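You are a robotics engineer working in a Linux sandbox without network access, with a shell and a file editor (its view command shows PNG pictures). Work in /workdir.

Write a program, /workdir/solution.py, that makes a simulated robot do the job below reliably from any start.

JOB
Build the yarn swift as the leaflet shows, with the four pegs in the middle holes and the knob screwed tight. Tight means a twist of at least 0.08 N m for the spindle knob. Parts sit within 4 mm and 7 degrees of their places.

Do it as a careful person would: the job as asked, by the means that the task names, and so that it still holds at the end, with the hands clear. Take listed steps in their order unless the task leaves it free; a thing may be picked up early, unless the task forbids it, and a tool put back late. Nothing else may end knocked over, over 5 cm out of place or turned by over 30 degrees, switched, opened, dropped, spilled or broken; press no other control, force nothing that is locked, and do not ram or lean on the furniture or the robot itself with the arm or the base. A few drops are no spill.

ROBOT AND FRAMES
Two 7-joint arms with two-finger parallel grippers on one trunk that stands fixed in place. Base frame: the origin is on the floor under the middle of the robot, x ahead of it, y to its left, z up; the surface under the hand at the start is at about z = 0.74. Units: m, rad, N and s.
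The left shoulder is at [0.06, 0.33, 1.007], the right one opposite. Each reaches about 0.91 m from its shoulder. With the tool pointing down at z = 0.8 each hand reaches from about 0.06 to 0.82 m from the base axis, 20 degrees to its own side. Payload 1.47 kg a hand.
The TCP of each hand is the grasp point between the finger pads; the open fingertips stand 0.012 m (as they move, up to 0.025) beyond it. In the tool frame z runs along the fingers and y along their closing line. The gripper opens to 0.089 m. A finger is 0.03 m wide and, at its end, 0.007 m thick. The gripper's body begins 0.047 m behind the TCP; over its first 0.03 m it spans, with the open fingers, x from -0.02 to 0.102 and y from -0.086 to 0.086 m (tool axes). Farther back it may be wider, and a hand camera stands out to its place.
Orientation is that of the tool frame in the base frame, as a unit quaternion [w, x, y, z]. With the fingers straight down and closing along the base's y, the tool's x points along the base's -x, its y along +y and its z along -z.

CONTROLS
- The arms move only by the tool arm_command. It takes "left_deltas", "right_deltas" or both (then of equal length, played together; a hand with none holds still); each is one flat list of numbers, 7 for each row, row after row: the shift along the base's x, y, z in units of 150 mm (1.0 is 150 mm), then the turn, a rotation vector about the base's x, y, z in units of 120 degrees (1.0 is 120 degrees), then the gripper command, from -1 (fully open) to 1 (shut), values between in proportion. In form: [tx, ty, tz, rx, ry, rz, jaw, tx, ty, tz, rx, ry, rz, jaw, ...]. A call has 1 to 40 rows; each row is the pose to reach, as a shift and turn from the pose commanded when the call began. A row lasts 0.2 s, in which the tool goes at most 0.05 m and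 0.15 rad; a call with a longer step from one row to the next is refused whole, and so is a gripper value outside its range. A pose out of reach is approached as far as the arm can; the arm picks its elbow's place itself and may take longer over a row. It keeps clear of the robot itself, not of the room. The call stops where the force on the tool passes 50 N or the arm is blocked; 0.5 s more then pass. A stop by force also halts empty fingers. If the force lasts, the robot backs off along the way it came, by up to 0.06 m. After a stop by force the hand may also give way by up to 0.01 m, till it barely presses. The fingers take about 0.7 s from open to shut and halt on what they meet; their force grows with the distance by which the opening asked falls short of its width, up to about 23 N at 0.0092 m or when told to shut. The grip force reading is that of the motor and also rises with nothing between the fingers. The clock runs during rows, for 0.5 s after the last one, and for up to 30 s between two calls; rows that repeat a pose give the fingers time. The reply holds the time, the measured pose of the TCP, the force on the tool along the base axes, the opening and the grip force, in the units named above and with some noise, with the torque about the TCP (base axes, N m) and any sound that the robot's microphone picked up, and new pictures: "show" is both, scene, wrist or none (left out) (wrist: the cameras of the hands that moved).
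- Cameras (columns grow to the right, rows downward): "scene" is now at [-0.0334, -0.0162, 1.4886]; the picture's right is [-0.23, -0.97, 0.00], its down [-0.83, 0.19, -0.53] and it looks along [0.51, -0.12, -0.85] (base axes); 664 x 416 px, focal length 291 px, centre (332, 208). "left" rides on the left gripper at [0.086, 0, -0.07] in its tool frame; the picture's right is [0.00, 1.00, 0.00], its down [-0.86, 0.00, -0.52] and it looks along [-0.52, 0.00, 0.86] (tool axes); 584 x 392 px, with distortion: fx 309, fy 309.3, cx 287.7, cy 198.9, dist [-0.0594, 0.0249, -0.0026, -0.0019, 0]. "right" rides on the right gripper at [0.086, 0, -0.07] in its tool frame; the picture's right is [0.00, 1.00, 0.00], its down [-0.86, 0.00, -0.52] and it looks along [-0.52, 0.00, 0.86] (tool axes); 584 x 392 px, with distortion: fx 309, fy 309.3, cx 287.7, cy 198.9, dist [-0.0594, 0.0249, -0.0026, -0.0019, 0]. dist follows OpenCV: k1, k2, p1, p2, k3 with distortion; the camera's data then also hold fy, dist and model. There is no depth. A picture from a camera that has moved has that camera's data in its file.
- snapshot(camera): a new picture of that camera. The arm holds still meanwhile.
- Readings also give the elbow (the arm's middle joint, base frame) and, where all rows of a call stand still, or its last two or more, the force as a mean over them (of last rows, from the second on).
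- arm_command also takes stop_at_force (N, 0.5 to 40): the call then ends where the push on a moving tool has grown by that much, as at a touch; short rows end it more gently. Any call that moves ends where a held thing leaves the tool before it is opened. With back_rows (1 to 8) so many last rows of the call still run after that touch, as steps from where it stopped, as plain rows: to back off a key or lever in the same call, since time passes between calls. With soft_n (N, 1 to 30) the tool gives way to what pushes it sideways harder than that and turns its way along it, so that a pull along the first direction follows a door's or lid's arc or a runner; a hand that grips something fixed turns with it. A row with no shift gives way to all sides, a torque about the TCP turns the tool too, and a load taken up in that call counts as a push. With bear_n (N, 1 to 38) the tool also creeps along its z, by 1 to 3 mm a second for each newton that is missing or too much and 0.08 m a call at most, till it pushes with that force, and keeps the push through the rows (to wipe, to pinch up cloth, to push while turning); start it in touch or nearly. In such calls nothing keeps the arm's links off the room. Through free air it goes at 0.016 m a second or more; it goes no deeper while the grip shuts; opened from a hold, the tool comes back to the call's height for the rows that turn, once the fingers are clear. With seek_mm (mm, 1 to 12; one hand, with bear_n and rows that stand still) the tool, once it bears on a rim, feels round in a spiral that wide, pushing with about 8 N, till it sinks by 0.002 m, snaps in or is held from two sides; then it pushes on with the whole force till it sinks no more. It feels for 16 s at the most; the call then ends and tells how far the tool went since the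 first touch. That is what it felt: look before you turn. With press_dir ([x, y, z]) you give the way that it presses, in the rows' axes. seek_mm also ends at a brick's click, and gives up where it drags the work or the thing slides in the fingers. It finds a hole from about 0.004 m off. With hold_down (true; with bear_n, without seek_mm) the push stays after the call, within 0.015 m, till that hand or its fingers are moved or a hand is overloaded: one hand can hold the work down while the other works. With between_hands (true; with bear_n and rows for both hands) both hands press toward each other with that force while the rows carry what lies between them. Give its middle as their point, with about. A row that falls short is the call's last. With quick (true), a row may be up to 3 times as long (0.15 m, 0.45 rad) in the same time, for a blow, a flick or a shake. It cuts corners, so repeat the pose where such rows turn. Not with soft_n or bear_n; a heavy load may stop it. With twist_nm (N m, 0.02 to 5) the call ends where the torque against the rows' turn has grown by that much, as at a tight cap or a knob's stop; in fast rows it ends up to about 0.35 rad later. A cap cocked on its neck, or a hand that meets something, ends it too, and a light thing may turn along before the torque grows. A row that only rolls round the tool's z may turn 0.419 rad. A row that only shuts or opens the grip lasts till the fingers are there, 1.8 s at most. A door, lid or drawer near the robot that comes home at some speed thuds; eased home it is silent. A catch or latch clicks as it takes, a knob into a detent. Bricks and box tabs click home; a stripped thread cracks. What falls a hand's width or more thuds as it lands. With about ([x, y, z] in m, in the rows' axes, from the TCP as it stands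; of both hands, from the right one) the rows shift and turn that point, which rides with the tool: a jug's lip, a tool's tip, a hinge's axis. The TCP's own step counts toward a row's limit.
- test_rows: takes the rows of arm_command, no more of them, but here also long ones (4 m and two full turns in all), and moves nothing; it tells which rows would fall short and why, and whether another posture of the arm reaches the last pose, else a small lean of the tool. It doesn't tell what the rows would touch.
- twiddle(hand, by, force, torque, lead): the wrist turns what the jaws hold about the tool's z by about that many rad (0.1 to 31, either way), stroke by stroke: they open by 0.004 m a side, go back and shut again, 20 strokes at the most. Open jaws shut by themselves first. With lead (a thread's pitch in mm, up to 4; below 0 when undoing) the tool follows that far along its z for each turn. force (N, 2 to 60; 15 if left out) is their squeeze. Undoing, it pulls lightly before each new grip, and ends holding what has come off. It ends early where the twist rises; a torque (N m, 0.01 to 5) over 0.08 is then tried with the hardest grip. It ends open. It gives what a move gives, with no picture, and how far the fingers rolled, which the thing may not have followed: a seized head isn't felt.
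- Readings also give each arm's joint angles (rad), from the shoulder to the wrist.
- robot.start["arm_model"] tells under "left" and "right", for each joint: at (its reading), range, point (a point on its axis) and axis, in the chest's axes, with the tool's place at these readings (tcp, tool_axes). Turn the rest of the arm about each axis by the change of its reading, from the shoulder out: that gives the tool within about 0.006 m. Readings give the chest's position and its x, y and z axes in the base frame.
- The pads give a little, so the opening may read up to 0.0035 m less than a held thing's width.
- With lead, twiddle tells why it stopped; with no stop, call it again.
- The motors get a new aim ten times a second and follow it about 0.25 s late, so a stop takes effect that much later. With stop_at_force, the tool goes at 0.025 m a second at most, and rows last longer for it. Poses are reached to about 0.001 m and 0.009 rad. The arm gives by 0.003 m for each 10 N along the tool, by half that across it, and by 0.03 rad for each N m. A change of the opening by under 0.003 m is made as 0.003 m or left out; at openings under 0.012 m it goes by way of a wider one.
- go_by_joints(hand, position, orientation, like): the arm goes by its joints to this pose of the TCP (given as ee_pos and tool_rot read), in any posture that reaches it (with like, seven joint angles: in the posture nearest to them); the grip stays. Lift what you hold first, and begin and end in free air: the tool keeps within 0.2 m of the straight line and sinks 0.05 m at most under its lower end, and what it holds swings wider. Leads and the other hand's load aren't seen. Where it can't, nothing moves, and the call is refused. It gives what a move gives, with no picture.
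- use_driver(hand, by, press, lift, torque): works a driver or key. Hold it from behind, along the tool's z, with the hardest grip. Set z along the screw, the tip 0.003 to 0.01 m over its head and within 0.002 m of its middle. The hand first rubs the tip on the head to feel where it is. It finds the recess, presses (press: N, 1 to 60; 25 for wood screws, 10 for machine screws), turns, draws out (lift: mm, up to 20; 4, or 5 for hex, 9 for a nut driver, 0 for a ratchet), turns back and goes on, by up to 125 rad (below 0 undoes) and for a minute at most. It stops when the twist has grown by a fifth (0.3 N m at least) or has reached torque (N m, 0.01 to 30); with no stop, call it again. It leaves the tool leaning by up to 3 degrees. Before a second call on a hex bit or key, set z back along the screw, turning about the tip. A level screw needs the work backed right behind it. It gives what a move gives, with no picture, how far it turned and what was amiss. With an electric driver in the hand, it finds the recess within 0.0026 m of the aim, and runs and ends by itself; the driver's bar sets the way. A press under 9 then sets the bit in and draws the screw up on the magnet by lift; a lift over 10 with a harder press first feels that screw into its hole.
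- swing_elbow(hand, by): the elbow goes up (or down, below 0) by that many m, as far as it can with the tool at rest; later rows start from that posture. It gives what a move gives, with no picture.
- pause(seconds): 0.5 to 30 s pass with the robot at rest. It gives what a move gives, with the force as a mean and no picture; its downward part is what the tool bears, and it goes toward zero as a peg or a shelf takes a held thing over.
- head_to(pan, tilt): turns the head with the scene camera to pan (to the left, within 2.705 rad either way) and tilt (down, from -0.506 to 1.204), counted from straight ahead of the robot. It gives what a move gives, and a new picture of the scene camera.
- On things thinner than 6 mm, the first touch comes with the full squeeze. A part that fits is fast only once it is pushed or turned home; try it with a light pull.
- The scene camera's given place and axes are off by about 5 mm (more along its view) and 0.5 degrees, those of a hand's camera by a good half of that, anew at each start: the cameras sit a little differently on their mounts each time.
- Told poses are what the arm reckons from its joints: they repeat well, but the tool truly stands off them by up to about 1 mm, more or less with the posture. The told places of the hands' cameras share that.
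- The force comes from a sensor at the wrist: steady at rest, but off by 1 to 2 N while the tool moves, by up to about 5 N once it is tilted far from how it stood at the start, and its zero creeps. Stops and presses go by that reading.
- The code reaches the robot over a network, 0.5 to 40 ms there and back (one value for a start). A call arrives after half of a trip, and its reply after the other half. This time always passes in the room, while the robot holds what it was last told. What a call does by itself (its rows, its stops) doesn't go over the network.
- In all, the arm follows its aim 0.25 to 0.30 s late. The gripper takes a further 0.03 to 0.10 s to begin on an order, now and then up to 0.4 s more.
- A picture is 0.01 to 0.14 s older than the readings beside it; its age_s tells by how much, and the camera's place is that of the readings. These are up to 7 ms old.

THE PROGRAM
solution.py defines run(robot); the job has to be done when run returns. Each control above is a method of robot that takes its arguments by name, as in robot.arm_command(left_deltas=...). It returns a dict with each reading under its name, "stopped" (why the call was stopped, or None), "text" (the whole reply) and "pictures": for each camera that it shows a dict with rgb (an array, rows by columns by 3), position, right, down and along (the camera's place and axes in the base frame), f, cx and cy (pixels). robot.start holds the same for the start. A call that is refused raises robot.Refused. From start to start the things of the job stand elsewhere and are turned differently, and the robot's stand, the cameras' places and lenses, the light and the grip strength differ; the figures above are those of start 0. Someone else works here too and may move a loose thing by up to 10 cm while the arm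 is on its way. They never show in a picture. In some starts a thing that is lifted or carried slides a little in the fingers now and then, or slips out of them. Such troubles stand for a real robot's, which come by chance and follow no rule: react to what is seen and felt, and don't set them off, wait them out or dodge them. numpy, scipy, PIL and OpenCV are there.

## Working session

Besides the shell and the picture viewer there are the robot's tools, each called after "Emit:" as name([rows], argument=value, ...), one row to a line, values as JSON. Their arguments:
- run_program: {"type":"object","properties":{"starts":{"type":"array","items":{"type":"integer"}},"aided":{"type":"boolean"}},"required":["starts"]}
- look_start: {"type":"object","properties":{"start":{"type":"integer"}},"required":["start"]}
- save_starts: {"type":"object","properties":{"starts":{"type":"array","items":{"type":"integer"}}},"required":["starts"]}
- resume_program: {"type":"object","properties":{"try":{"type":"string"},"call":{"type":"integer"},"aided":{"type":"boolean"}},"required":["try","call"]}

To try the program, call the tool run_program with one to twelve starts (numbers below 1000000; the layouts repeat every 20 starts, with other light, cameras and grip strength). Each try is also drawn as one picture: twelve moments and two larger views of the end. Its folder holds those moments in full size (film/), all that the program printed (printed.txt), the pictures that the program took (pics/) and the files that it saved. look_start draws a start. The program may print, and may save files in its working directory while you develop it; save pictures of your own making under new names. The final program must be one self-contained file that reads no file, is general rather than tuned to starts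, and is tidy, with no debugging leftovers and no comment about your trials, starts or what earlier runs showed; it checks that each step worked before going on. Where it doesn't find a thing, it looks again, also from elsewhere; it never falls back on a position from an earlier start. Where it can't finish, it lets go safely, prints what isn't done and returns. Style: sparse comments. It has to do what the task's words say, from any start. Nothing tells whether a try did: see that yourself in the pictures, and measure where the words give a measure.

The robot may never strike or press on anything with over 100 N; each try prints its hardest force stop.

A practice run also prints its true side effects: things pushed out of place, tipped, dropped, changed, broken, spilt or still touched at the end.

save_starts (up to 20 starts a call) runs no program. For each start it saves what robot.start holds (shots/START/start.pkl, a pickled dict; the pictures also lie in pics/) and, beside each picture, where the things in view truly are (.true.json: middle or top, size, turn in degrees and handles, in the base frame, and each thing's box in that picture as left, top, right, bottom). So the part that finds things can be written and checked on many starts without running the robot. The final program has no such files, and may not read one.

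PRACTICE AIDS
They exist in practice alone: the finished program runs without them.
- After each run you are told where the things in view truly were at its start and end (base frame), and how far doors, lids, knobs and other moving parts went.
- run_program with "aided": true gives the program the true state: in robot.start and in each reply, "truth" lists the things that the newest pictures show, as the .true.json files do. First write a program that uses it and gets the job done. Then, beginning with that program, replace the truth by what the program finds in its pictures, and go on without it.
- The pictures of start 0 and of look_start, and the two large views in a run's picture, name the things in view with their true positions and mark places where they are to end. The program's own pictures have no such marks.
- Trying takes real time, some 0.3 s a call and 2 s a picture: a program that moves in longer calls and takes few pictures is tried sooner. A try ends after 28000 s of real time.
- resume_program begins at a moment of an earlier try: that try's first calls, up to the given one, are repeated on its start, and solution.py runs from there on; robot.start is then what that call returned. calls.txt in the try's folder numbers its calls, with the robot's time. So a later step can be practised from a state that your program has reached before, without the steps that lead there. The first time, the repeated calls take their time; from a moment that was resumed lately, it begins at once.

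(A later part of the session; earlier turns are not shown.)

```bash
cd /workdir && cat src/a_geom.py src/b_*.py
```

```text
"""Builds the yarn swift: crossed feet, spacer ring, crossed arms, knob, and a peg in each middle hole."""
from collections import Counter, namedtuple
from contextlib import suppress
from itertools import combinations, product

import cv2
import numpy as np
from scipy.spatial.transform import Rotation

TABLE = 0.74
UP = np.array([0.0, 0.0, 1.0])
DOWN = np.diag([-1.0, 1.0, -1.0])


# ---------------------------------------------------------------- geometry

def turn(vector):
    return cv2.Rodrigues(np.asarray(vector, float))[0]


def turn_vector(matrix):
    return Rotation.from_matrix(matrix).as_rotvec()


def pose(place, rotation=None):
    T = np.eye(4)
    T[:3, 3] = place
    if rotation is not None:
        T[:3, :3] = rotation
    return T


def flat(x, y, z, yaw=0.0):
    return pose([x, y, z], turn(UP * yaw))


def downward(x, y, z, yaw):
    return pose([x, y, z], turn(UP * yaw) @ DOWN)


def tilted(angle):
    return pose([0, 0, 0], turn([0, angle, 0]))


def inverse(T):
    return np.linalg.inv(T)


def apply(T, points):
    return np.asarray(points, float) @ T[:3, :3].T + T[:3, 3]


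def shifted(T, shift):
    return pose(T[:3, 3] + shift, T[:3, :3])


def at_height(T, z):
    return shifted(T, UP * (z - T[2, 3]))


def on_table(T):
    return flat(*T[:2, 3], TABLE, yaw_of(T))


def yaw_of(T):
    return np.arctan2(-T[0, 1], T[1, 1])


def lean_of(T):
    return np.arccos(np.clip(abs(T[2, 2]), 0, 1))


def wrap(angle, period=2 * np.pi):
    return (angle + period / 2) % period - period / 2


def unit(v):
    return v / np.maximum(np.linalg.norm(v, axis=-1, keepdims=True), 1e-12)


def apart(A, B):
    return np.linalg.norm(A[:2, 3] - B[:2, 3])


def cheapest(options):
    """The option whose first item, its cost, is least."""
    return min(options, key=lambda option: option[0])


# ---------------------------------------------------------------- shapes

CREASE, OUTLINE, HOLE = 0, 1, 2


class Shape:
    """Edges to look for in pictures, and solids that hide them. The origin is the middle of the underside."""

    def __init__(self):
        self.rows, self.boxes, self.drums, self.flanks = [], [], [], []

    def edge(self, point, along, face_a, face_b, depth_a=1.0, depth_b=1.0, kind=0):
        self.rows.append(np.r_[point, along, face_a, face_b, depth_a, depth_b, kind])

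    def line(self, a, b, *faces):
        a, b = np.array(a, float), np.array(b, float)
        count = max(2, int(np.linalg.norm(b - a) / 0.004))
        for t in (np.arange(count) + 0.75) / (count + 0.5):
            self.edge(a + (b - a) * t, unit(b - a), *faces)

    def circle(self, x, z, radius, face_a, face_b, kind):
        count = int(np.clip(radius * 3200, 16, 56))
        for angle in np.arange(count) * 2 * np.pi / count:
            out = np.array([np.cos(angle), np.sin(angle), 0])
            self.edge([x, 0, z] + out * radius, np.cross(UP, out),
                      out * face_a[0] + UP * face_a[1], out * face_b[0] + UP * face_b[1], kind=kind)

    def hole(self, x, z, radius, facing=1):
        self.circle(x, z, radius, (0, facing), (0, facing), HOLE)
        return self

    def turned(self, profile):
        """A round body from its (radius, z) profile, bottom to top."""
        profile = np.array(profile, float)
        steps = unit(np.diff(profile, axis=0))
        normals = [(0, -1)] + [(s[1], -s[0]) for s in steps] + [(0, 1)]
        for i, (radius, z) in enumerate(profile):
            self.circle(0, z, radius, normals[i], normals[i + 1], OUTLINE)
        for (r0, z0), (r1, z1) in zip(profile, profile[1:]):
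            self.drums.append((z0, z1, min(r0, r1)))
            if z1 - z0 > 0.005:
                self.flanks.append((r0, z0, r1, z1))
        return self

    def block(self, x0, x1, width, z0, z1):
        self.boxes.append((np.array([x0, -width / 2, z0]), np.array([x1, width / 2, z1])))

    def edges(self, eye):
        """Points, tangents and kinds of the edges that face a camera at eye."""
        rows = np.array(self.rows)
        sight = eye - rows[:, :3]
        square = (sight ** 2).sum(1)
        seen = [(sight * rows[:, 6 + 3 * i:9 + 3 * i]).sum(1) * rows[:, 12 + i] / square for i in (0, 1)]
        thin = [(s > -0.001) & (s < 0.011) for s in seen]
        outline = (seen[0] > 0) != (seen[1] > 0)
        keep = (np.maximum(*seen) > 0) & (outline | (rows[:, 14] != OUTLINE))
        keep &= (rows[:, 14] != CREASE) | ~(thin[0] | thin[1])
        points, tangents = [rows[keep, :3]], [rows[keep, 3:6]]
        kinds = [np.where(outline, OUTLINE, rows[:, 14])[keep]]
        reach, bearing = np.hypot(*eye[:2]), np.arctan2(eye[1], eye[0])
        for r0, z0, r1, z1 in self.flanks:
            cosine = (r0 + (r1 - r0) * (eye[2] - z0) / (z1 - z0)) / max(reach, 1e-6)
            if abs(cosine) < 0.95:
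                count = max(3, int((z1 - z0) / 0.002))
                t = ((np.arange(count) + 0.5) / count)[:, None]
                for angle in (bearing - np.arccos(cosine), bearing + np.arccos(cosine)):
                    out = np.array([np.cos(angle), np.sin(angle), 0])
                    a, b = out * r0 + UP * z0, out * r1 + UP * z1
                    points.append(a + (b - a) * t)
                    tangents.append(np.tile(unit(b - a), (count, 1)))
                    kinds.append(np.full(count, OUTLINE))
        return np.vstack(points), np.vstack(tangents), np.concatenate(kinds)

    def hulls(self):
        """The corners of each convex solid."""
        ring = np.array([[np.cos(a), np.sin(a), 0] for a in np.arange(12) * np.pi / 6])
        hulls = [np.array(np.meshgrid(*zip(low, high))).reshape(3, -1).T for low, high in self.boxes]
        return hulls + [np.vstack([ring * r + UP * z0, ring * r + UP * z1]) for z0, z1, r in self.drums]

    def hides(self, points, eye, grow):
        """Which points lie behind the solids, grown by a margin."""
        ray = eye - points
        ray = np.where(np.abs(ray) < 1e-9, 1e-9, ray)
        hidden = np.zeros(len(points), bool)
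        for low, high in self.boxes:
            a, b = (low - grow - points) / ray, (high + grow - points) / ray
            hidden |= np.maximum(np.minimum(a, b).max(1), 0) < np.minimum(np.maximum(a, b).min(1), 1)
        for z0, z1, radius in self.drums:
            a, b = (z0 - grow - points[:, 2]) / ray[:, 2], (z1 + grow - points[:, 2]) / ray[:, 2]
            first, last = np.maximum(np.minimum(a, b), 0), np.minimum(np.maximum(a, b), 1)
            t = np.clip(-(points[:, :2] * ray[:, :2]).sum(1) / (ray[:, :2] ** 2).sum(1), first, last)
            near = np.linalg.norm(points[:, :2] + ray[:, :2] * t[:, None], axis=1)
            hidden |= (first < last) & (near < radius + grow)
        return hidden


def plank(length, width, height, notch=0.0, notch_up=True, holes=(), bore=0.0):
    """A bar with a half-lap notch in its middle."""
    shape = Shape()
    X, Y, Z = np.eye(3)
    l, w, n, half = length / 2, width / 2, notch / 2, height / 2
    cut, whole, way = (height, 0.0, Z) if notch_up else (0.0, height, -Z)
    for s in (-1, 1):
        shape.block(*sorted((s * n, s * l)), width, 0, height)
        shape.line([-l, s * w, whole], [l, s * w, whole], -way, s * Y, width, height)
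        for z, face in ((cut, way), (whole, -way)):
            shape.line([s * l, -w, z], [s * l, w, z], face, s * X, length, height)
        for t in (-1, 1):
            shape.line([s * n, t * w, cut], [s * l, t * w, cut], way, t * Y, width, height)
            shape.line([s * l, t * w, 0], [s * l, t * w, height], s * X, t * Y, width, length)
        if notch:
            shape.line([s * n, -w, cut], [s * n, w, cut], way, -s * X, length, half)
            shape.line([-n, s * w, half], [n, s * w, half], way, s * Y, width, half)
    shape.block(-n - 0.001, n + 0.001, width, *sorted((whole, half)))
    for x, radius in holes:
        shape.hole(x, height, radius)
    if bore:
        shape.hole(0, half if notch_up else height, bore)
    return shape


FOOT, ARM = (0.22, 0.036, 0.018), (0.32, 0.030, 0.016)
RING_HEIGHT, KNOB_HEIGHT, PEG_LENGTH, TENON, SPINDLE = 0.020, 0.022, 0.090, 0.015, 0.0648
HOLDER, HOLDER_PITCH, MIDDLE_HOLE, THREAD = (0.096, 0.096, 0.022), 0.056, 0.11, 0.009
ARM_HOLES = [(s * x, 0.00475) for x in (0.08, MIDDLE_HOLE, 0.14) for s in (-1, 1)]
SHAPES = {
    'spindle foot': plank(*FOOT, notch=0.0392).hole(0, SPINDLE, 0.003),
    'cross foot': plank(*FOOT, notch=0.0392, notch_up=False, bore=0.00455),
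    'ring': Shape().turned([(0.0213, 0), (0.023, 0.0018), (0.023, 0.0182),
                            (0.0213, RING_HEIGHT)]).hole(0, 0.0195, 0.0047),
    'lower arm': plank(*ARM, notch=0.0326, holes=ARM_HOLES, bore=0.0045),
    'upper arm': plank(*ARM, notch=0.0326, notch_up=False, holes=ARM_HOLES, bore=0.0045),
    'knob': Shape().turned([(0.009, 0), (0.015, 0.005), (0.015, 0.018), (0.011, KNOB_HEIGHT)]).hole(0, 0, 0.004, -1),
    'holder': plank(*HOLDER),
    'peg': Shape().turned([(0.0034, 0), (0.0043, 0.0015), (0.0043, TENON - 1e-5), (0.0079, TENON),
                           (0.0068, 0.085), (0.0045, PEG_LENGTH)]),
}
SHAPES['spindle foot'].drums.append((0.009, SPINDLE, 0.004))
# length of a round part, and how it lies on its side: the height of its axis at the bottom end, and its slope
ROUND = {'ring': (RING_HEIGHT, 0.023, 0.0), 'knob': (KNOB_HEIGHT, 0.015, 0.0), 'peg': (PEG_LENGTH, 0.0081, 0.016)}
SQUAT = ('ring', 'knob')


def on_side(name, spot):
    """The pose of a round part that lies along the x axis of a spot."""
    length, height, slope = ROUND[name]
    return spot @ pose([-length / 2, 0, height], turn([0, np.pi / 2 + slope, 0]))


def upturned(name, spot):
    return spot @ pose([0, 0, ROUND[name][0]], DOWN)
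```

```bash
cd /workdir && cat src/c_fit.py src/d_find.py
```

```text
# ---------------------------------------------------------------- cameras and edge fitting

class Body:
    def __init__(self, shape, T, name=''):
        self.shape, self.T, self.name = shape, T, name

    @property
    def middle(self):
        return apply(self.T, UP * (ROUND[self.name][0] / 2 if self.name in ROUND else 0.01))

    @property
    def upright(self):
        return self.T[2, 2] > 0.85 or self.name not in ROUND


def part(name, T):
    return Body(SHAPES[name], T, name)


def carry(bodies, motion):
    for body in bodies:
        body.T = motion @ body.T


class Mount:
    """How a camera truly sits, against its told place."""
    SPREAD = [0.003] * 3 + [0.006] * 3

    def __init__(self):
        self.T, self.sure = np.eye(4), False


class View:
    """A picture with its camera; fingers hide part of it."""

    def __init__(self, picture, mount, fingers=()):
        self.rgb = np.asarray(picture['rgb'])
        u, _, v = np.linalg.svd(np.array([picture['right'], picture['down'], picture['along']], float).T)
        self.told, self.mount, self.fingers = pose(picture['position'], u @ v), mount, list(fingers)
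        self.focal = np.array([picture['f'], picture.get('fy', picture['f'])], float)
        self.centre = np.array([picture['cx'], picture['cy']], float)
        self.dist = np.array(picture.get('dist', np.zeros(5)), float)
        self.size = np.array(self.rgb.shape[1::-1])
        self.smooth = cv2.GaussianBlur(self.rgb.astype(np.float32), (0, 0), 0.7)
        self.tones = self.smooth @ np.float32([[0.33, 1.4, -0.5], [0.33, -1.4, -0.5], [0.33, 0, 1.0]])

    @property
    def T(self):
        return self.told @ self.mount.T

    def project(self, points):
        local = apply(inverse(self.T), points)
        depth = np.maximum(local[..., 2], 1e-3)
        x, y = local[..., 0] / depth, local[..., 1] / depth
        k1, k2, p1, p2, k3 = self.dist
        r = np.minimum(x * x + y * y, 2.0)
        radial = 1 + r * (k1 + r * (k2 + r * k3))
        bent = np.stack([x * radial + 2 * p1 * x * y + p2 * (r + 2 * np.minimum(x * x, 2)),
                         y * radial + 2 * p2 * x * y + p1 * (r + 2 * np.minimum(y * y, 2))], -1)
        return np.clip(bent * self.focal + self.centre, -2e4, 2e4)

    def sight(self, pixels, z):
        """The points at height z that show at these pixels."""
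        bent = np.reshape((pixels - self.centre) / self.focal, (-1, 1, 2))
        local = cv2.undistortPoints(bent, np.eye(3), self.dist)[:, 0]
        rays = np.c_[local, np.ones(len(local))] @ self.T[:3, :3].T
        return self.T[:3, 3] + rays * ((z - self.T[2, 3]) / np.minimum(rays[:, 2], -1e-3))[:, None]

    def inside(self, pixels, margin=0):
        return ((pixels >= margin) & (pixels <= self.size - 1 - margin)).all(-1)

    def silhouettes(self, bodies, grow=0):
        mask = np.zeros(self.rgb.shape[:2], np.uint8)
        for body in bodies:
            for hull in body.shape.hulls():
                cv2.fillConvexPoly(mask, cv2.convexHull(np.int32(self.project(apply(body.T, hull)).round())), 1)
        return cv2.dilate(mask, np.ones((2 * grow + 1, 2 * grow + 1), np.uint8)) > 0

    def edges(self, body, others):
        """The body's visible edge points, with their pixels and picture normals."""
        eye = self.T[:3, 3]
        points, tangents, kinds = body.shape.edges(apply(inverse(body.T), eye))
        points, tangents = apply(body.T, points), tangents @ body.T[:3, :3].T
        pixels = self.project(points)
        along = self.project(points + tangents * 1e-4) - pixels
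        keep = self.inside(pixels, 5)
        for other in {body, *others, *self.fingers}:
            back, test = inverse(other.T), keep & (kinds != HOLE) if other is body else keep
            grow = -0.0003 if other is body else 0.0005
            keep[test] = ~other.shape.hides(apply(back, points[test]), apply(back, eye), grow)
        along = unit(along[keep])
        return points[keep], pixels[keep], np.stack([-along[:, 1], along[:, 0]], 1)

    def search(self, pixels, normals, reach):
        """Offset along each normal to the picture's edge, and that edge's contrast."""
        steps = np.arange(-reach - 1.5, reach + 1.6, 0.5)
        along = normals[:, ::-1] * [1, -1]
        profile = 0
        for side in (-1.0, 0.0, 1.0):
            grid = np.float32((pixels + along * side)[:, None] + normals[:, None] * steps[:, None])
            profile = profile + cv2.remap(self.tones, grid, None, cv2.INTER_CUBIC, borderMode=cv2.BORDER_REPLICATE) / 3
        slope = np.linalg.norm(profile[:, 4:] - profile[:, :-4], axis=2)
        left, middle, right, steps = slope[:, :-2], slope[:, 1:-1], slope[:, 2:], steps[3:-3]
        merit = np.where((middle >= left) & (middle > right), middle, 0) / (1 + (steps / reach) ** 2)
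        i, best = np.arange(len(pixels)), merit.argmax(1)
        left, middle, right = left[i, best], middle[i, best], right[i, best]
        offset = steps[best] + 0.25 * np.clip((right - left) / np.maximum(2 * middle - left - right, 1e-6), -1, 1)
        return offset, np.where(merit[i, best] > 0, middle, 0)

    def measure(self, body, others, reach):
        """Per edge point: its place, how its pixel moves with it, offset to the picture's edge, weight."""
        points, pixels, normals = self.edges(body, others)
        if len(points) == 0:
            return np.zeros((0, 3)), np.zeros((0, 3)), np.zeros(0), np.zeros(0)
        offset, contrast = self.search(pixels, normals, reach)
        slope = np.stack([((self.project(points + e * 1e-5) - pixels) * normals).sum(1) / 1e-5 for e in np.eye(3)], 1)
        return points, slope, offset, np.clip((contrast - 5) / 25, 0, 1)


class Group:
    """Bodies that move as one; spread tells how far they may shift along and turn about the frame's axes."""

    def __init__(self, bodies, spread, frame=None):
        self.bodies, self.spread = list(bodies), np.array(spread, float)
        self.anchor = inverse(bodies[0].T) @ (pose(bodies[0].T[:3, 3]) if frame is None else frame)

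    @property
    def frame(self):
        return self.bodies[0].T @ self.anchor


def leverage(frame, points, slope):
    return np.hstack([slope @ frame[:3, :3], np.cross(points - frame[:3, 3], slope) @ frame[:3, :3]])


def fit(views, groups, others=(), reaches=(6, 4, 2.5, 2, 2), with_mount=False):
    """Moves the groups, and the camera's mount if asked, till the edges lie on those of the pictures."""
    bodies = list(dict.fromkeys(body for group in groups for body in group.bodies))
    spread = np.concatenate([group.spread for group in groups] + [Mount.SPREAD if with_mount else np.zeros(6)])
    moved = np.zeros(len(spread))
    for reach in reaches:
        rows, offsets, weights = [], [], []
        for view in views:
            for body in bodies:
                points, slope, offset, weight = view.measure(body, [*bodies, *others], reach)
                columns = [leverage(group.frame, points, slope) * (body in group.bodies) for group in groups]
                rows.append(np.hstack(columns + [-leverage(view.T, points, slope)]) * spread)
                offsets.append(offset)
                weights.append(weight)
        J, offset, weight = np.vstack(rows), np.concatenate(offsets), np.concatenate(weights)
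        step = np.zeros(len(spread))
        for scale in np.geomspace(reach, max(0.5, reach / 5), 6):
            w = weight / (1 + ((offset - J @ step) / scale) ** 2) ** 2
            step = np.linalg.solve(J.T @ (J * w[:, None]) + np.eye(len(spread)), J.T @ (w * offset) - moved)
        moved += step
        changes = [pose(d[:3], turn(d[3:])) for d in (step * spread).reshape(-1, 6)]
        for group, change in zip(groups, changes):
            carry(group.bodies, group.frame @ change @ inverse(group.frame))
        views[0].mount.T = views[0].mount.T @ changes[-1]


def agreement(view, bodies, others=()):
    """The share of edge points that lie on edges of the picture, in the level direction that is borne out worst."""
    measured = [view.measure(body, [*bodies, *others], 2.5) for body in bodies]
    slope, offset, weight = (np.concatenate([m[i] for m in measured]) for i in (1, 2, 3))
    found = (np.abs(offset) < np.maximum(1.2, 0.0007 * np.linalg.norm(slope, axis=1))) & (weight > 0.04)
    level = unit(slope[:, :2])
    headings = yaw_of(bodies[0].T) + np.array([0, np.pi / 2])
    shares = (level @ np.array([np.cos(headings), np.sin(headings)])) ** 2
    return float((found @ shares / (shares.sum(0) + 1.5)).min())


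# ---------------------------------------------------------------- finding things by colour and outline

CELL = 0.0025
GRID_X, GRID_Y = np.meshgrid(np.arange(0.05, 1.05, CELL), np.arange(-0.85, 0.75, CELL), indexing='ij')
CORNER = np.array([GRID_X[0, 0], GRID_Y[0, 0]])
# colour, length, width (0 for a disc) and the height at which the outline is sought
LOOKS = {
    'spindle foot': ('dark', 0.22, 0.036, 0.010), 'cross foot': ('dark', 0.22, 0.036, 0.010),
    'lower arm': ('light', 0.32, 0.030, 0.009), 'upper arm': ('light', 0.32, 0.030, 0.009),
    'ring': ('teal', 0.046, 0, 0.010), 'knob': ('pink', 0.030, 0, 0.011),
    'holder': ('holder', 0.096, 0.096, 0.014), 'peg': ('dark', 0.086, 0.014, 0.008),
}


def cell_of(points):
    index = np.int32(((np.asarray(points)[..., :2] - CORNER) / CELL).round())
    return np.clip(index[..., 0], 0, GRID_X.shape[0] - 1), np.clip(index[..., 1], 0, GRID_X.shape[1] - 1)


def ramp(value, zero, one):
    return np.clip((value - zero) / (one - zero), 0, 1)


def colours(view):
    """How much each pixel looks like each material, judged against the table: the greenest large area."""
    if not hasattr(view, 'colours'):
        levels = np.log(view.smooth + 8)
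        red, blue, light = levels[..., 0] - levels[..., 1], levels[..., 2] - levels[..., 1], levels.mean(2)
        redness = np.where((red > -0.38) & (blue < -0.02) & (light > 3.9), red, 9)
        green = redness < np.percentile(redness, 2) + 0.09
        red, blue = red - np.median(red[green]), blue - np.median(blue[green])
        glare = ramp(view.smooth[..., 1], 235, 252)
        table = ramp(np.hypot(red, blue), 0.13, 0.07) * (light > 3.3)
        small = [cv2.resize(np.float32(a), None, fx=0.125, fy=0.125, interpolation=cv2.INTER_AREA)
                 for a in (table * light, table)]
        total, count = (cv2.GaussianBlur(a, (0, 0), 5) + 1e-3 * a.mean() + 1e-9 for a in small)
        light = light - cv2.resize(total / count, tuple(view.size))
        wood = ramp(red, 0.14, 0.26) * ramp(blue, 0.14, 0.06)
        pale = ramp(light - 1.2 * (blue + 0.17), -0.5, -0.15)
        view.colours = {'table': table, 'glare': glare, 'light': wood * pale, 'dark': wood * (1 - pale),
                        'holder': wood * (0.6 + 0.4 * pale) * ramp(blue, -0.03, -0.10),
                        'teal': ramp(red, -0.15, -0.32), 'pink': ramp(red, 0.2, 0.35) * ramp(blue, 0.10, 0.2)}
    return view.colours


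def set_true(view, bodies, reach=12):
    """Fits a camera's mount to known bodies: first so that they cover no bare table, then by their edges."""
    covered = np.float32(view.silhouettes(bodies))[reach:-reach, reach:-reach]
    bare = cv2.matchTemplate(np.float32(colours(view)['table']), covered, cv2.TM_CCORR)
    right, down = (np.array(cv2.minMaxLoc(bare)[2]) - reach) / view.focal
    view.mount.T = view.mount.T @ pose([0, 0, 0], turn([down, -right, 0]))
    fit([view], [Group(bodies, np.zeros(6))], reaches=(5, 4, 3, 2, 2), with_mount=True)


def from_above(view, images, z, window=np.s_[:, :]):
    """Picture-sized images, laid onto the level plane at z."""
    x, y = GRID_X[window], GRID_Y[window]
    pixels = np.float32(view.project(np.dstack([x, y, np.full(x.shape, z)])))
    return [cv2.remap(np.float32(image), pixels, None, cv2.INTER_LINEAR) for image in images]


def stencil(length, width, yaw):
    """Weights for the inside of an outline and for a band round it."""
    half = int((np.hypot(length, width) / 2 + 0.03) / CELL)
    x, y = np.mgrid[-half:half + 1, -half:half + 1] * CELL
    along = np.abs(x * np.cos(yaw) + y * np.sin(yaw)) - length / 2
    across = np.abs(y * np.cos(yaw) - x * np.sin(yaw)) - width / 2
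    out = np.maximum(along, across) if width else np.hypot(x, y) - length / 2
    weight = 1 + 2.0 * (along > -0.02) * (length > 2 * width > 0)
    inner, band = ramp(out, 0.002, -0.004) * weight, ramp(out, 0.002, 0.008) * (out < 0.018) * weight
    return np.float32(inner / inner.sum()), np.float32(band / band.sum())


def candidates(view, name, known=(), near=None, radius=0.18, z=TABLE, count=3):
    """Likely (score, pose) of a part lying at height z, best first; known bodies are left out of the picture."""
    colour, length, width, height = LOOKS[name]
    window = np.s_[:, :]
    if near is not None:
        span = radius + length / 2 + 0.03
        (i0, i1), (j0, j1) = cell_of([near[:2] - span, near[:2] + span])
        window = np.s_[i0:i1 + 1, j0:j1 + 1]
    seen = ~view.silhouettes([*known, *view.fingers], 1)
    own, table = colours(view)[colour], colours(view)['table']
    evidence = [seen * (1.5 * own - 0.5), seen * (0.3 + 0.7 * table - 1.3 * own)]
    inner, outer = from_above(view, evidence, z + height, window)
    yaws = np.arange(0, np.pi / 2 if length == width else np.pi, 0.05 if length > 0.1 else 0.08) if width else [0.0]
    best, best_yaw = np.full(inner.shape, -9.0), np.zeros(inner.shape)
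    for yaw in yaws:
        fill, band = (cv2.filter2D(image, -1, kernel, borderType=cv2.BORDER_CONSTANT)
                      for image, kernel in zip((inner, outer), stencil(length, width, yaw)))
        score = np.minimum(fill, (fill + band) / 2)
        best_yaw[score > best] = yaw
        best = np.maximum(best, score)
    x, y, found = GRID_X[window], GRID_Y[window], []
    if near is not None:
        best[np.hypot(x - near[0], y - near[1]) > radius] = -9
    for _ in range(count):
        at = np.unravel_index(best.argmax(), best.shape)
        if best[at] < 0.3:
            break
        T = flat(x[at], y[at], z, best_yaw[at])
        found.append((float(best[at]), T))
        local = apply(inverse(T), np.dstack([x, y, 0 * x]))
        best[(np.abs(local[..., 0]) < length * 0.7) & (np.abs(local[..., 1]) < (width or length) * 0.8)] = -9
    return found


class Paint:
    """Where a picture shows a part's colour, apart from the other things."""

    def __init__(self, view, name, others):
        self.view, self.name, self.own = view, name, colours(view)[LOOKS[name][0]]
        alike = [other for other in others if LOOKS[other.name][0] == LOOKS[name][0]]
        self.open, self.unlike = (~view.silhouettes([*bodies, *view.fingers], 2) for bodies in (others, alike))

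    def patches(self):
        """The pixels at the two ends of each patch."""
        ends = {}
        for mask in (self.open, self.unlike):
            mask = np.uint8(mask & (self.own > 0.5))
            mask = cv2.morphologyEx(mask, cv2.MORPH_OPEN, np.ones((2, 2), np.uint8), anchor=(0, 0))
            _, labels, stats, _ = cv2.connectedComponentsWithStats(mask)
            for k in np.flatnonzero(stats[1:, cv2.CC_STAT_AREA] > 14 / (self.view.T[2, 3] - TABLE) ** 2) + 1:
                pixels = np.argwhere(labels == k)[:, ::-1]
                middle = pixels.mean(0)
                axis = np.linalg.svd(pixels - middle, full_matrices=False)[2][0]
                along = (pixels - middle) @ axis
                ends[tuple(middle.round())] = middle + np.outer([along.min(), along.max()], axis)
        return list(ends.values())

    def likeness(self, T):
        """How well the colour fills the part's outline at a pose, and ends there."""
        inner, rim, outer = (self.view.silhouettes([part(self.name, T)], grow) for grow in (0, 2, 7))
        shown, band = inner & self.unlike & (self.open | (self.own > 0.5)), outer & ~rim & self.open
        return self.own[shown].sum() / (shown.sum() + 0.1 * inner.sum() + 1) - self.own[band].sum() / (band.sum() + 1)


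def rests(view, name, ends):
    """Poses in which a fallen part would show as a patch with these ends, of which one may be hidden."""
    length = PEG_LENGTH if name == 'peg' else LOOKS[name][1]
    half = LOOKS[name][3] * UP
    for z in TABLE + half[2] + np.array([0.0, 0.02, 0.054]):
        if name in SQUAT:
            spot = pose(view.sight(ends, z).mean(0) - half)
            yield from (spot, *(on_side(name, spot @ flat(0, 0, 0, a * np.pi / 5)) for a in range(10)))
            if name == 'knob':
                yield upturned(name, spot)
            continue
        for pixels, rise in product((ends, ends[::-1]), (0.0, 0.02, -0.02, 0.05, -0.05)):
            a, b = view.sight(pixels, np.array([z, z + rise]))
            along = unit(b - a)
            across = unit(np.cross(UP, along))
            spot = pose(a + along * length / 2, np.c_[along, across, np.cross(along, across)]) @ pose(-half)
            if b[2] > TABLE and name == 'peg':
                yield from (on_side(name, spot), on_side(name, spot @ flat(0, 0, 0, np.pi)))
                if not rise:
                    yield pose(a - half)
            elif b[2] > TABLE:
                yield spot


def right_way_round(view, body):
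    """Whether the end of a knob that faces the camera shows the bore just when it should."""
    facing = unit(view.T[:3, 3] - body.middle) @ body.T[:3, 2]
    if body.name != 'knob' or abs(facing) < 0.55:
        return True
    end = UP * KNOB_HEIGHT * (facing > 0)
    spots = [end + turn(UP * a)[:, 0] * r for r in (0.001, 0.008) for a in np.arange(8) * np.pi / 4]
    pixels = np.float32(view.project(apply(body.T, spots))).reshape(2, 8, 2)
    middle, rim = np.median(cv2.remap(view.smooth, pixels, None, cv2.INTER_LINEAR)[..., 0], axis=1)
    return (middle < 0.7 * rim) == (facing < 0)


def notch_shows(view, body):
    """How sharply the brightness changes along a bar's top, round the ends of its notch."""
    height = body.shape.boxes[0][1][2]
    x, y = np.meshgrid(np.arange(-0.036, 0.0361, 0.001), np.linspace(-0.010, 0.010, 9))
    pixels = np.float32(view.project(apply(body.T, np.dstack([x, y, np.full(x.shape, height)]))))
    light = np.log(cv2.remap(view.tones[..., 0].copy(), pixels, None, cv2.INTER_LINEAR) + 8).mean(0)
    return float(np.abs(light[4:] - light[:-4])[np.abs(x[0, 2:-2]) > 0.012].mean())
```

```bash
cd /workdir && cat src/e_hand.py src/f_room.py
```

```text
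# ---------------------------------------------------------------- arms

def finger_reach(opening):
    """How far the fingertips stand beyond the TCP."""
    return 0.025 - 0.013 * (opening / 0.089) ** 3


def fingers_at(opening):
    """The solids of the fingers, as they hide things from the hand's camera."""
    shape, half, tip = Shape(), opening / 2, finger_reach(opening)
    for s in (-1, 1):
        for x, inner, outer, z0, z1 in ((0.0165, 0.0, 0.008, tip - 0.045, tip),
                                        (0.0105, 0.0, 0.014, tip - 0.060, tip - 0.007),
                                        (0.0190, 0.002, 0.040, tip - 0.085, tip - 0.044)):
            y0, y1 = sorted((s * (half + inner), s * (half + outer)))
            shape.boxes.append((np.array([-x, y0, z0]), np.array([x, y1, z1])))
    return shape


def gripper_points(opening):
    """Points on the outside of the gripper, its camera and the wrist, in the tool frame."""
    half, tip = opening / 2, finger_reach(opening)
    side = [(half, tip), (half + 0.007, tip), (half + 0.013, tip - 0.008), (half + 0.014, -0.01),
            (half + 0.026, -0.025), (0.05 + half * 0.4, -0.035), (0.068 + half * 0.4, -0.047)]
    points = [(x, s * y, z) for y, z in side for s in (-1, 1) for x in (-0.015, -0.005, 0.005, 0.015)]
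    points += [(x, y, -0.047) for x in np.arange(-0.02, 0.021, 0.01) for y in np.arange(-0.04, 0.041, 0.01)]
    points += [(x, y, -0.047) for x in np.linspace(0.03, 0.102, 8) for y in (-0.02, -0.007, 0.007, 0.02)]
    points += [(0.108, y, z) for y in (-0.02, 0.02) for z in (-0.07, -0.1)]
    wrist = ((0.04, -0.077), (0.052, -0.11), (0.06, -0.16), (0.07, -0.22))
    points += [(r * np.cos(a), r * np.sin(a), z) for r, z in wrist for a in np.arange(20) * np.pi / 10]
    return np.array(points)


class Hand:
    def __init__(self, robot, side):
        self.robot, self.side = robot, side
        self.sign = 1 if side == 'left' else -1
        self.model = {key: np.array(value) for key, value in robot.start['arm_model'][side].items()}
        self.chest = pose(robot.start['chest position'], np.array(robot.start['chest axes']).T)
        self.shoulder = apply(self.chest, self.model['point'][0])
        self.rest = downward(0.30, self.sign * 0.48, 1.03, np.pi)
        self.mount, self.view = Mount(), None
        # the held part, its pose in the tool frame, and its pose before the camera when it was last known to sit fast
        self.held = self.hold = self.taken = None
        # poses that the arm fell short of, and grasps that were tried
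        self.missed, self.tried = [], []
        self.note(robot.start)
        self.jaw = float(np.clip(1 - 2 * self.opening / 0.0888, -1, 1))

    def note(self, reply):
        w, x, y, z = reply[self.side + '_tool_rot']
        self.T = pose(reply[self.side + '_ee_pos'], Rotation.from_quat([x, y, z, w]).as_matrix())
        self.joints = np.array(reply[self.side + '_joint angles'])
        self.opening = reply[self.side + '_opening']
        if self.held:
            self.held.T = self.T @ self.hold
        return reply

    def forward(self, joints):
        """The tool's pose and its Jacobian at these joint angles."""
        T, axes, points = self.chest, [], []
        for angle, axis, point in zip(joints - self.model['at'], self.model['axis'], self.model['point']):
            axes.append(T[:3, :3] @ axis)
            points.append(apply(T, point))
            T = T @ pose(point, turn(axis * angle)) @ pose(-point)
        T = T @ pose(self.model['tcp'], self.model['tool_axes'].T)
        return T, np.hstack([np.cross(axes, T[:3, 3] - points), axes]).T

    def bearing(self, T):
        return np.arctan2(T[1, 3] - self.shoulder[1], T[0, 3] - self.shoulder[0])

    def wrist(self, T):
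        """The last joint's turn, about the vertical, with the elbow up."""
        return wrap(yaw_of(T) - self.bearing(T) - np.pi)

    def slack(self, T):
        """How far a pose lies inside the arm's reach, in m; below 0 it is out of reach."""
        flange = T[:3, 3] - 0.247 * T[:3, 2] - self.shoulder
        out = np.hypot(*flange[:2])
        span = np.hypot(out - 0.076 * abs(T[2, 2]), flange[2] - 0.076 * (T[:2, 2] @ flange[:2]) / out)
        wrist, across = 2.8 - 0.8 * lean_of(T) - abs(self.wrist(T)), 1.35 + self.sign * np.arctan2(flange[1], flange[0])
        missed = [np.linalg.norm((T - M)[:3] * [0.1, 0.1, 0.1, 1]) - 0.04 for M in self.missed]
        outward = T[:2, 2] @ flange[:2] / out
        return min(0.648 - span, out - 0.17, 0.2 * wrist, 0.4 * across, 0.2 * (0.5 - outward), *missed)

    def repeats(self, grasp):
        return sum(np.abs((grasp - T)[:3] * [0.01, 0.01, 0.01, 1]).max() < 0.005 for T in self.tried)

    def posture(self, T):
        """Joint angles for a pose with the elbow up, or None."""
        joints = np.array([-self.sign * self.bearing(T), 0, 0, 2.0, 0, 1.1, self.sign * self.wrist(T)])
        for _ in range(40):
            now, J = self.forward(joints)
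            miss = np.r_[T[:3, 3] - now[:3, 3], turn_vector(T[:3, :3] @ now[:3, :3].T)]
            if np.abs(miss).max() < 3e-4:
                low, high = self.model['range'].T
                return joints if ((joints > low + 0.05) & (joints < high - 0.05)).all() else None
            J[:, 2] = 0
            joints = joints + np.clip(J.T @ np.linalg.solve(J @ J.T + 1e-4 * np.eye(6), miss), -0.4, 0.4)
        return None

    def line(self, start, end, step):
        """Poses from start to end, turning the way that keeps the wrist off its stop."""
        swing = wrap(self.bearing(end) - self.bearing(start)) + self.wrist(end) - self.wrist(start)
        lean = turn_vector(start[:3, :3].T @ turn(-UP * swing) @ end[:3, :3])
        shift = end[:3, 3] - start[:3, 3]
        count = int(max(np.linalg.norm(shift) / step, (abs(swing) + np.linalg.norm(lean)) / 0.14)) + 1
        return [pose(start[:3, 3] + shift * t, turn(UP * swing * t) @ start[:3, :3] @ turn(lean * t))
                for t in np.arange(1, count + 1) / count]

    def play(self, shifts, turns, **options):
        """One call; tells whether it was stopped."""
        rows = np.c_[np.array(shifts) / 0.15, np.array(turns) / np.radians(120), np.full(len(turns), self.jaw)]
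        reply = self.robot.arm_command(**{self.side + '_deltas': rows.ravel().tolist()}, **options)
        return bool(self.note(reply)['stopped'])

    def follow(self, poses, **options):
        while poses:
            count = 1
            while count < min(len(poses), 40) and np.trace(poses[count][:3, :3] @ self.T[:3, :3].T) > -0.9:
                count += 1
            if self.play([T[:3, 3] - self.T[:3, 3] for T in poses[:count]],
                         [turn_vector(T[:3, :3] @ self.T[:3, :3].T) for T in poses[:count]], **options):
                return True
            poses = poses[count:]
        return False

    def roll(self, angle, step=0.145, **options):
        """Turns the tool on the spot, clockwise as seen from above."""
        count = int(np.ceil(angle / step - 1e-6))
        return self.play(np.zeros((count, 3)), np.outer(np.arange(1, count + 1) * angle / count, -UP), **options)

    def move(self, *targets, step=0.04, rest=1, **options):
        poses = [self.T]
        for target in targets:
            poses += self.line(poses[-1], target, step)
        return self.follow(poses[1:] + poses[-1:] * rest, **options)

    def circle(self, centre):
        """Spirals out and in with a light push, so that a load that rests on a rim finds its way in."""
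        spiral = [turn(UP * 8 * np.pi * t)[:, 0] * 0.0014 * np.sin(np.pi * t) - UP * (0.0005 + 0.0015 * t)
                  for t in np.arange(1, 37) / 36]
        self.follow([shifted(centre, shift) for shift in spiral], stop_at_force=8)

    def grip(self, opening):
        self.jaw = float(np.clip(1 - 2 * opening / 0.089, -1, 1))
        self.move(rest=2)

    def twist(self):
        """The torque on the resting tool about the vertical."""
        return np.mean([self.note(self.robot.pause(seconds=0.5))[self.side + '_ft_torque'][2] for _ in range(3)])

    def twisted(self):
        return max(abs(self.joints[2]), abs(self.joints[4])) > 0.6

    def look(self):
        picture = self.robot.snapshot(camera=self.side)['pictures'][self.side]
        self.view = View(picture, self.mount, [Body(fingers_at(self.opening), self.T)])
        return self.view

    def straighten(self, T):
        """Goes to a pose in free air, in the posture with the elbow up."""
        joints = self.posture(T)
        if joints is None:
            return
        x, y, z, w = Rotation.from_matrix(T[:3, :3]).as_quat().tolist()
        try:
            self.note(self.robot.go_by_joints(hand=self.side, position=T[:3, 3].tolist(), orientation=[w, x, y, z],
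                                              like=joints.tolist()))
        except self.robot.Refused:
            self.note(self.robot.swing_elbow(hand=self.side, by=0.3))


# ---------------------------------------------------------------- free space

def distance_map(mask):
    return cv2.distanceTransform(np.uint8(~mask), cv2.DIST_L2, 5) * CELL


def underside(body):
    """Points on a part's outside, in its own frame, for keeping it clear of things."""
    if body.shape.boxes:
        _, length, width, _ = LOOKS[body.name]
        return np.array(list(product(np.linspace(-length / 2, length / 2, 29), (-width / 2, 0, width / 2), [0])))
    return np.vstack(body.shape.hulls() + [np.outer(np.linspace(0, body.shape.drums[-1][1], 8), UP)])


class Room:
    """The table's top, the leaning leaflets and the other things on it, as the head camera shows them."""
    CLUTTER_HEIGHT, LEAFLET_SLOPE = 0.04, np.radians(58)

    def __init__(self, view, known):
        shown = colours(view)
        green, glare, parts = (a > 0.5 for a in from_above(
            view, [shown['table'], shown['glare'], view.silhouettes(known, 3)], TABLE))
        opened = cv2.morphologyEx(np.uint8(green | parts), cv2.MORPH_OPEN, np.ones((5, 5), np.uint8))
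        _, labels, stats, _ = cv2.connectedComponentsWithStats(opened)
        main = (labels == 1 + stats[1:, cv2.CC_STAT_AREA].argmax()) & green
        corners = cv2.boxPoints(cv2.minAreaRect(cv2.findNonZero(np.uint8(main))))
        top = cv2.fillConvexPoly(np.zeros(green.shape, np.uint8), np.int32(corners.round()), 1) > 0
        self.to_edge = distance_map(~top)
        other = (self.to_edge > 0.012) & ~green & ~parts
        large = cv2.morphologyEx(np.uint8(other), cv2.MORPH_OPEN, np.ones((17, 41), np.uint8))
        _, labels = cv2.connectedComponents(large)
        rear = GRID_X[top].max() - 0.05
        leaflets = np.isin(labels, labels[(large > 0) & (GRID_X > rear)])
        front = np.where(leaflets, GRID_X, rear + 0.15).min(0)
        self.leaflet_front = cv2.erode(front[None], np.ones((1, 21), np.uint8))[0]
        clutter = np.uint8(other & ~glare & (GRID_X < self.leaflet_front))
        solid = cv2.morphologyEx(clutter, cv2.MORPH_OPEN, np.ones((3, 3), np.uint8))
        self.to_clutter = distance_map(np.where(distance_map(parts) < 0.02, solid, clutter) > 0)

    def is_table(self, place):
        i, j = cell_of(place)
        return self.to_edge[i, j] > 0.008 and place[0] < self.leaflet_front[j] + 0.01

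    def is_taken(self, place):
        return self.to_clutter[cell_of(place)] < 0.006

    def tour(self):
        """Places from which hand cameras see the whole table."""
        x = GRID_X[self.to_edge > 0].min()
        return [np.array([x + ahead, y, TABLE]) for y, ahead in ((0.3, 0.1), (0.3, 0.28), (0.05, 0.28), (0.05, 0.1),
                                                                  (-0.2, 0.1), (-0.2, 0.3), (-0.42, 0.3), (-0.42, 0.1))]

    def gap_map(self, bodies, height=0.0):
        """A map of the distance from the nearest thing that reaches up to a height."""
        mask = np.zeros(GRID_X.shape, np.uint8)
        for hull in (apply(body.T, hull) for body in bodies for hull in body.shape.hulls()):
            if hull[:, 2].max() > TABLE + height:
                cv2.fillConvexPoly(mask, cv2.convexHull(np.stack(cell_of(hull)[::-1], 1)), 1)
        level = np.dstack([GRID_X, GRID_Y, np.full(mask.shape, TABLE + height)])
        return np.minimum(distance_map(mask > 0), self.gaps(level, []))

    def gaps(self, points, bodies):
        """Each point's distance from the nearest thing; all things count as reaching down to the table."""
        i, j = cell_of(points)
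        height = points[..., 2] - TABLE
        gap = np.hypot(self.to_clutter[i, j], np.maximum(height - self.CLUTTER_HEIGHT, 0))
        slope = self.LEAFLET_SLOPE
        leaflet = (self.leaflet_front[j] - points[..., 0]) * np.sin(slope) + height * np.cos(slope)
        gap = np.minimum(gap, np.maximum(leaflet, height - 0.27))
        for body in bodies:
            local = apply(inverse(body.T), points)
            if body.T[2, 2] < 0.9:
                hull = np.vstack(body.shape.hulls())
                low, high = hull.min(0), hull.max(0)
                out = np.maximum(np.maximum(low - local, local - high), 0)
                gap = np.minimum(gap, np.linalg.norm(out, axis=-1))
                continue
            for low, high in body.shape.boxes:
                out = np.maximum(local - high, [1, 1, 0] * (low - local) - UP)
                gap = np.minimum(gap, np.linalg.norm(np.maximum(out, 0), axis=-1) + np.minimum(out.max(-1), 0))
            if body.shape.drums:
                out = np.hypot(local[..., 0], local[..., 1]) - max(r for _, _, r in body.shape.drums)
                over = local[..., 2] - body.shape.drums[-1][1]
                inside = np.minimum(np.maximum(out, over), 0)
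                gap = np.minimum(gap, np.hypot(np.maximum(out, 0), np.maximum(over, 0)) + inside)
        return gap
```

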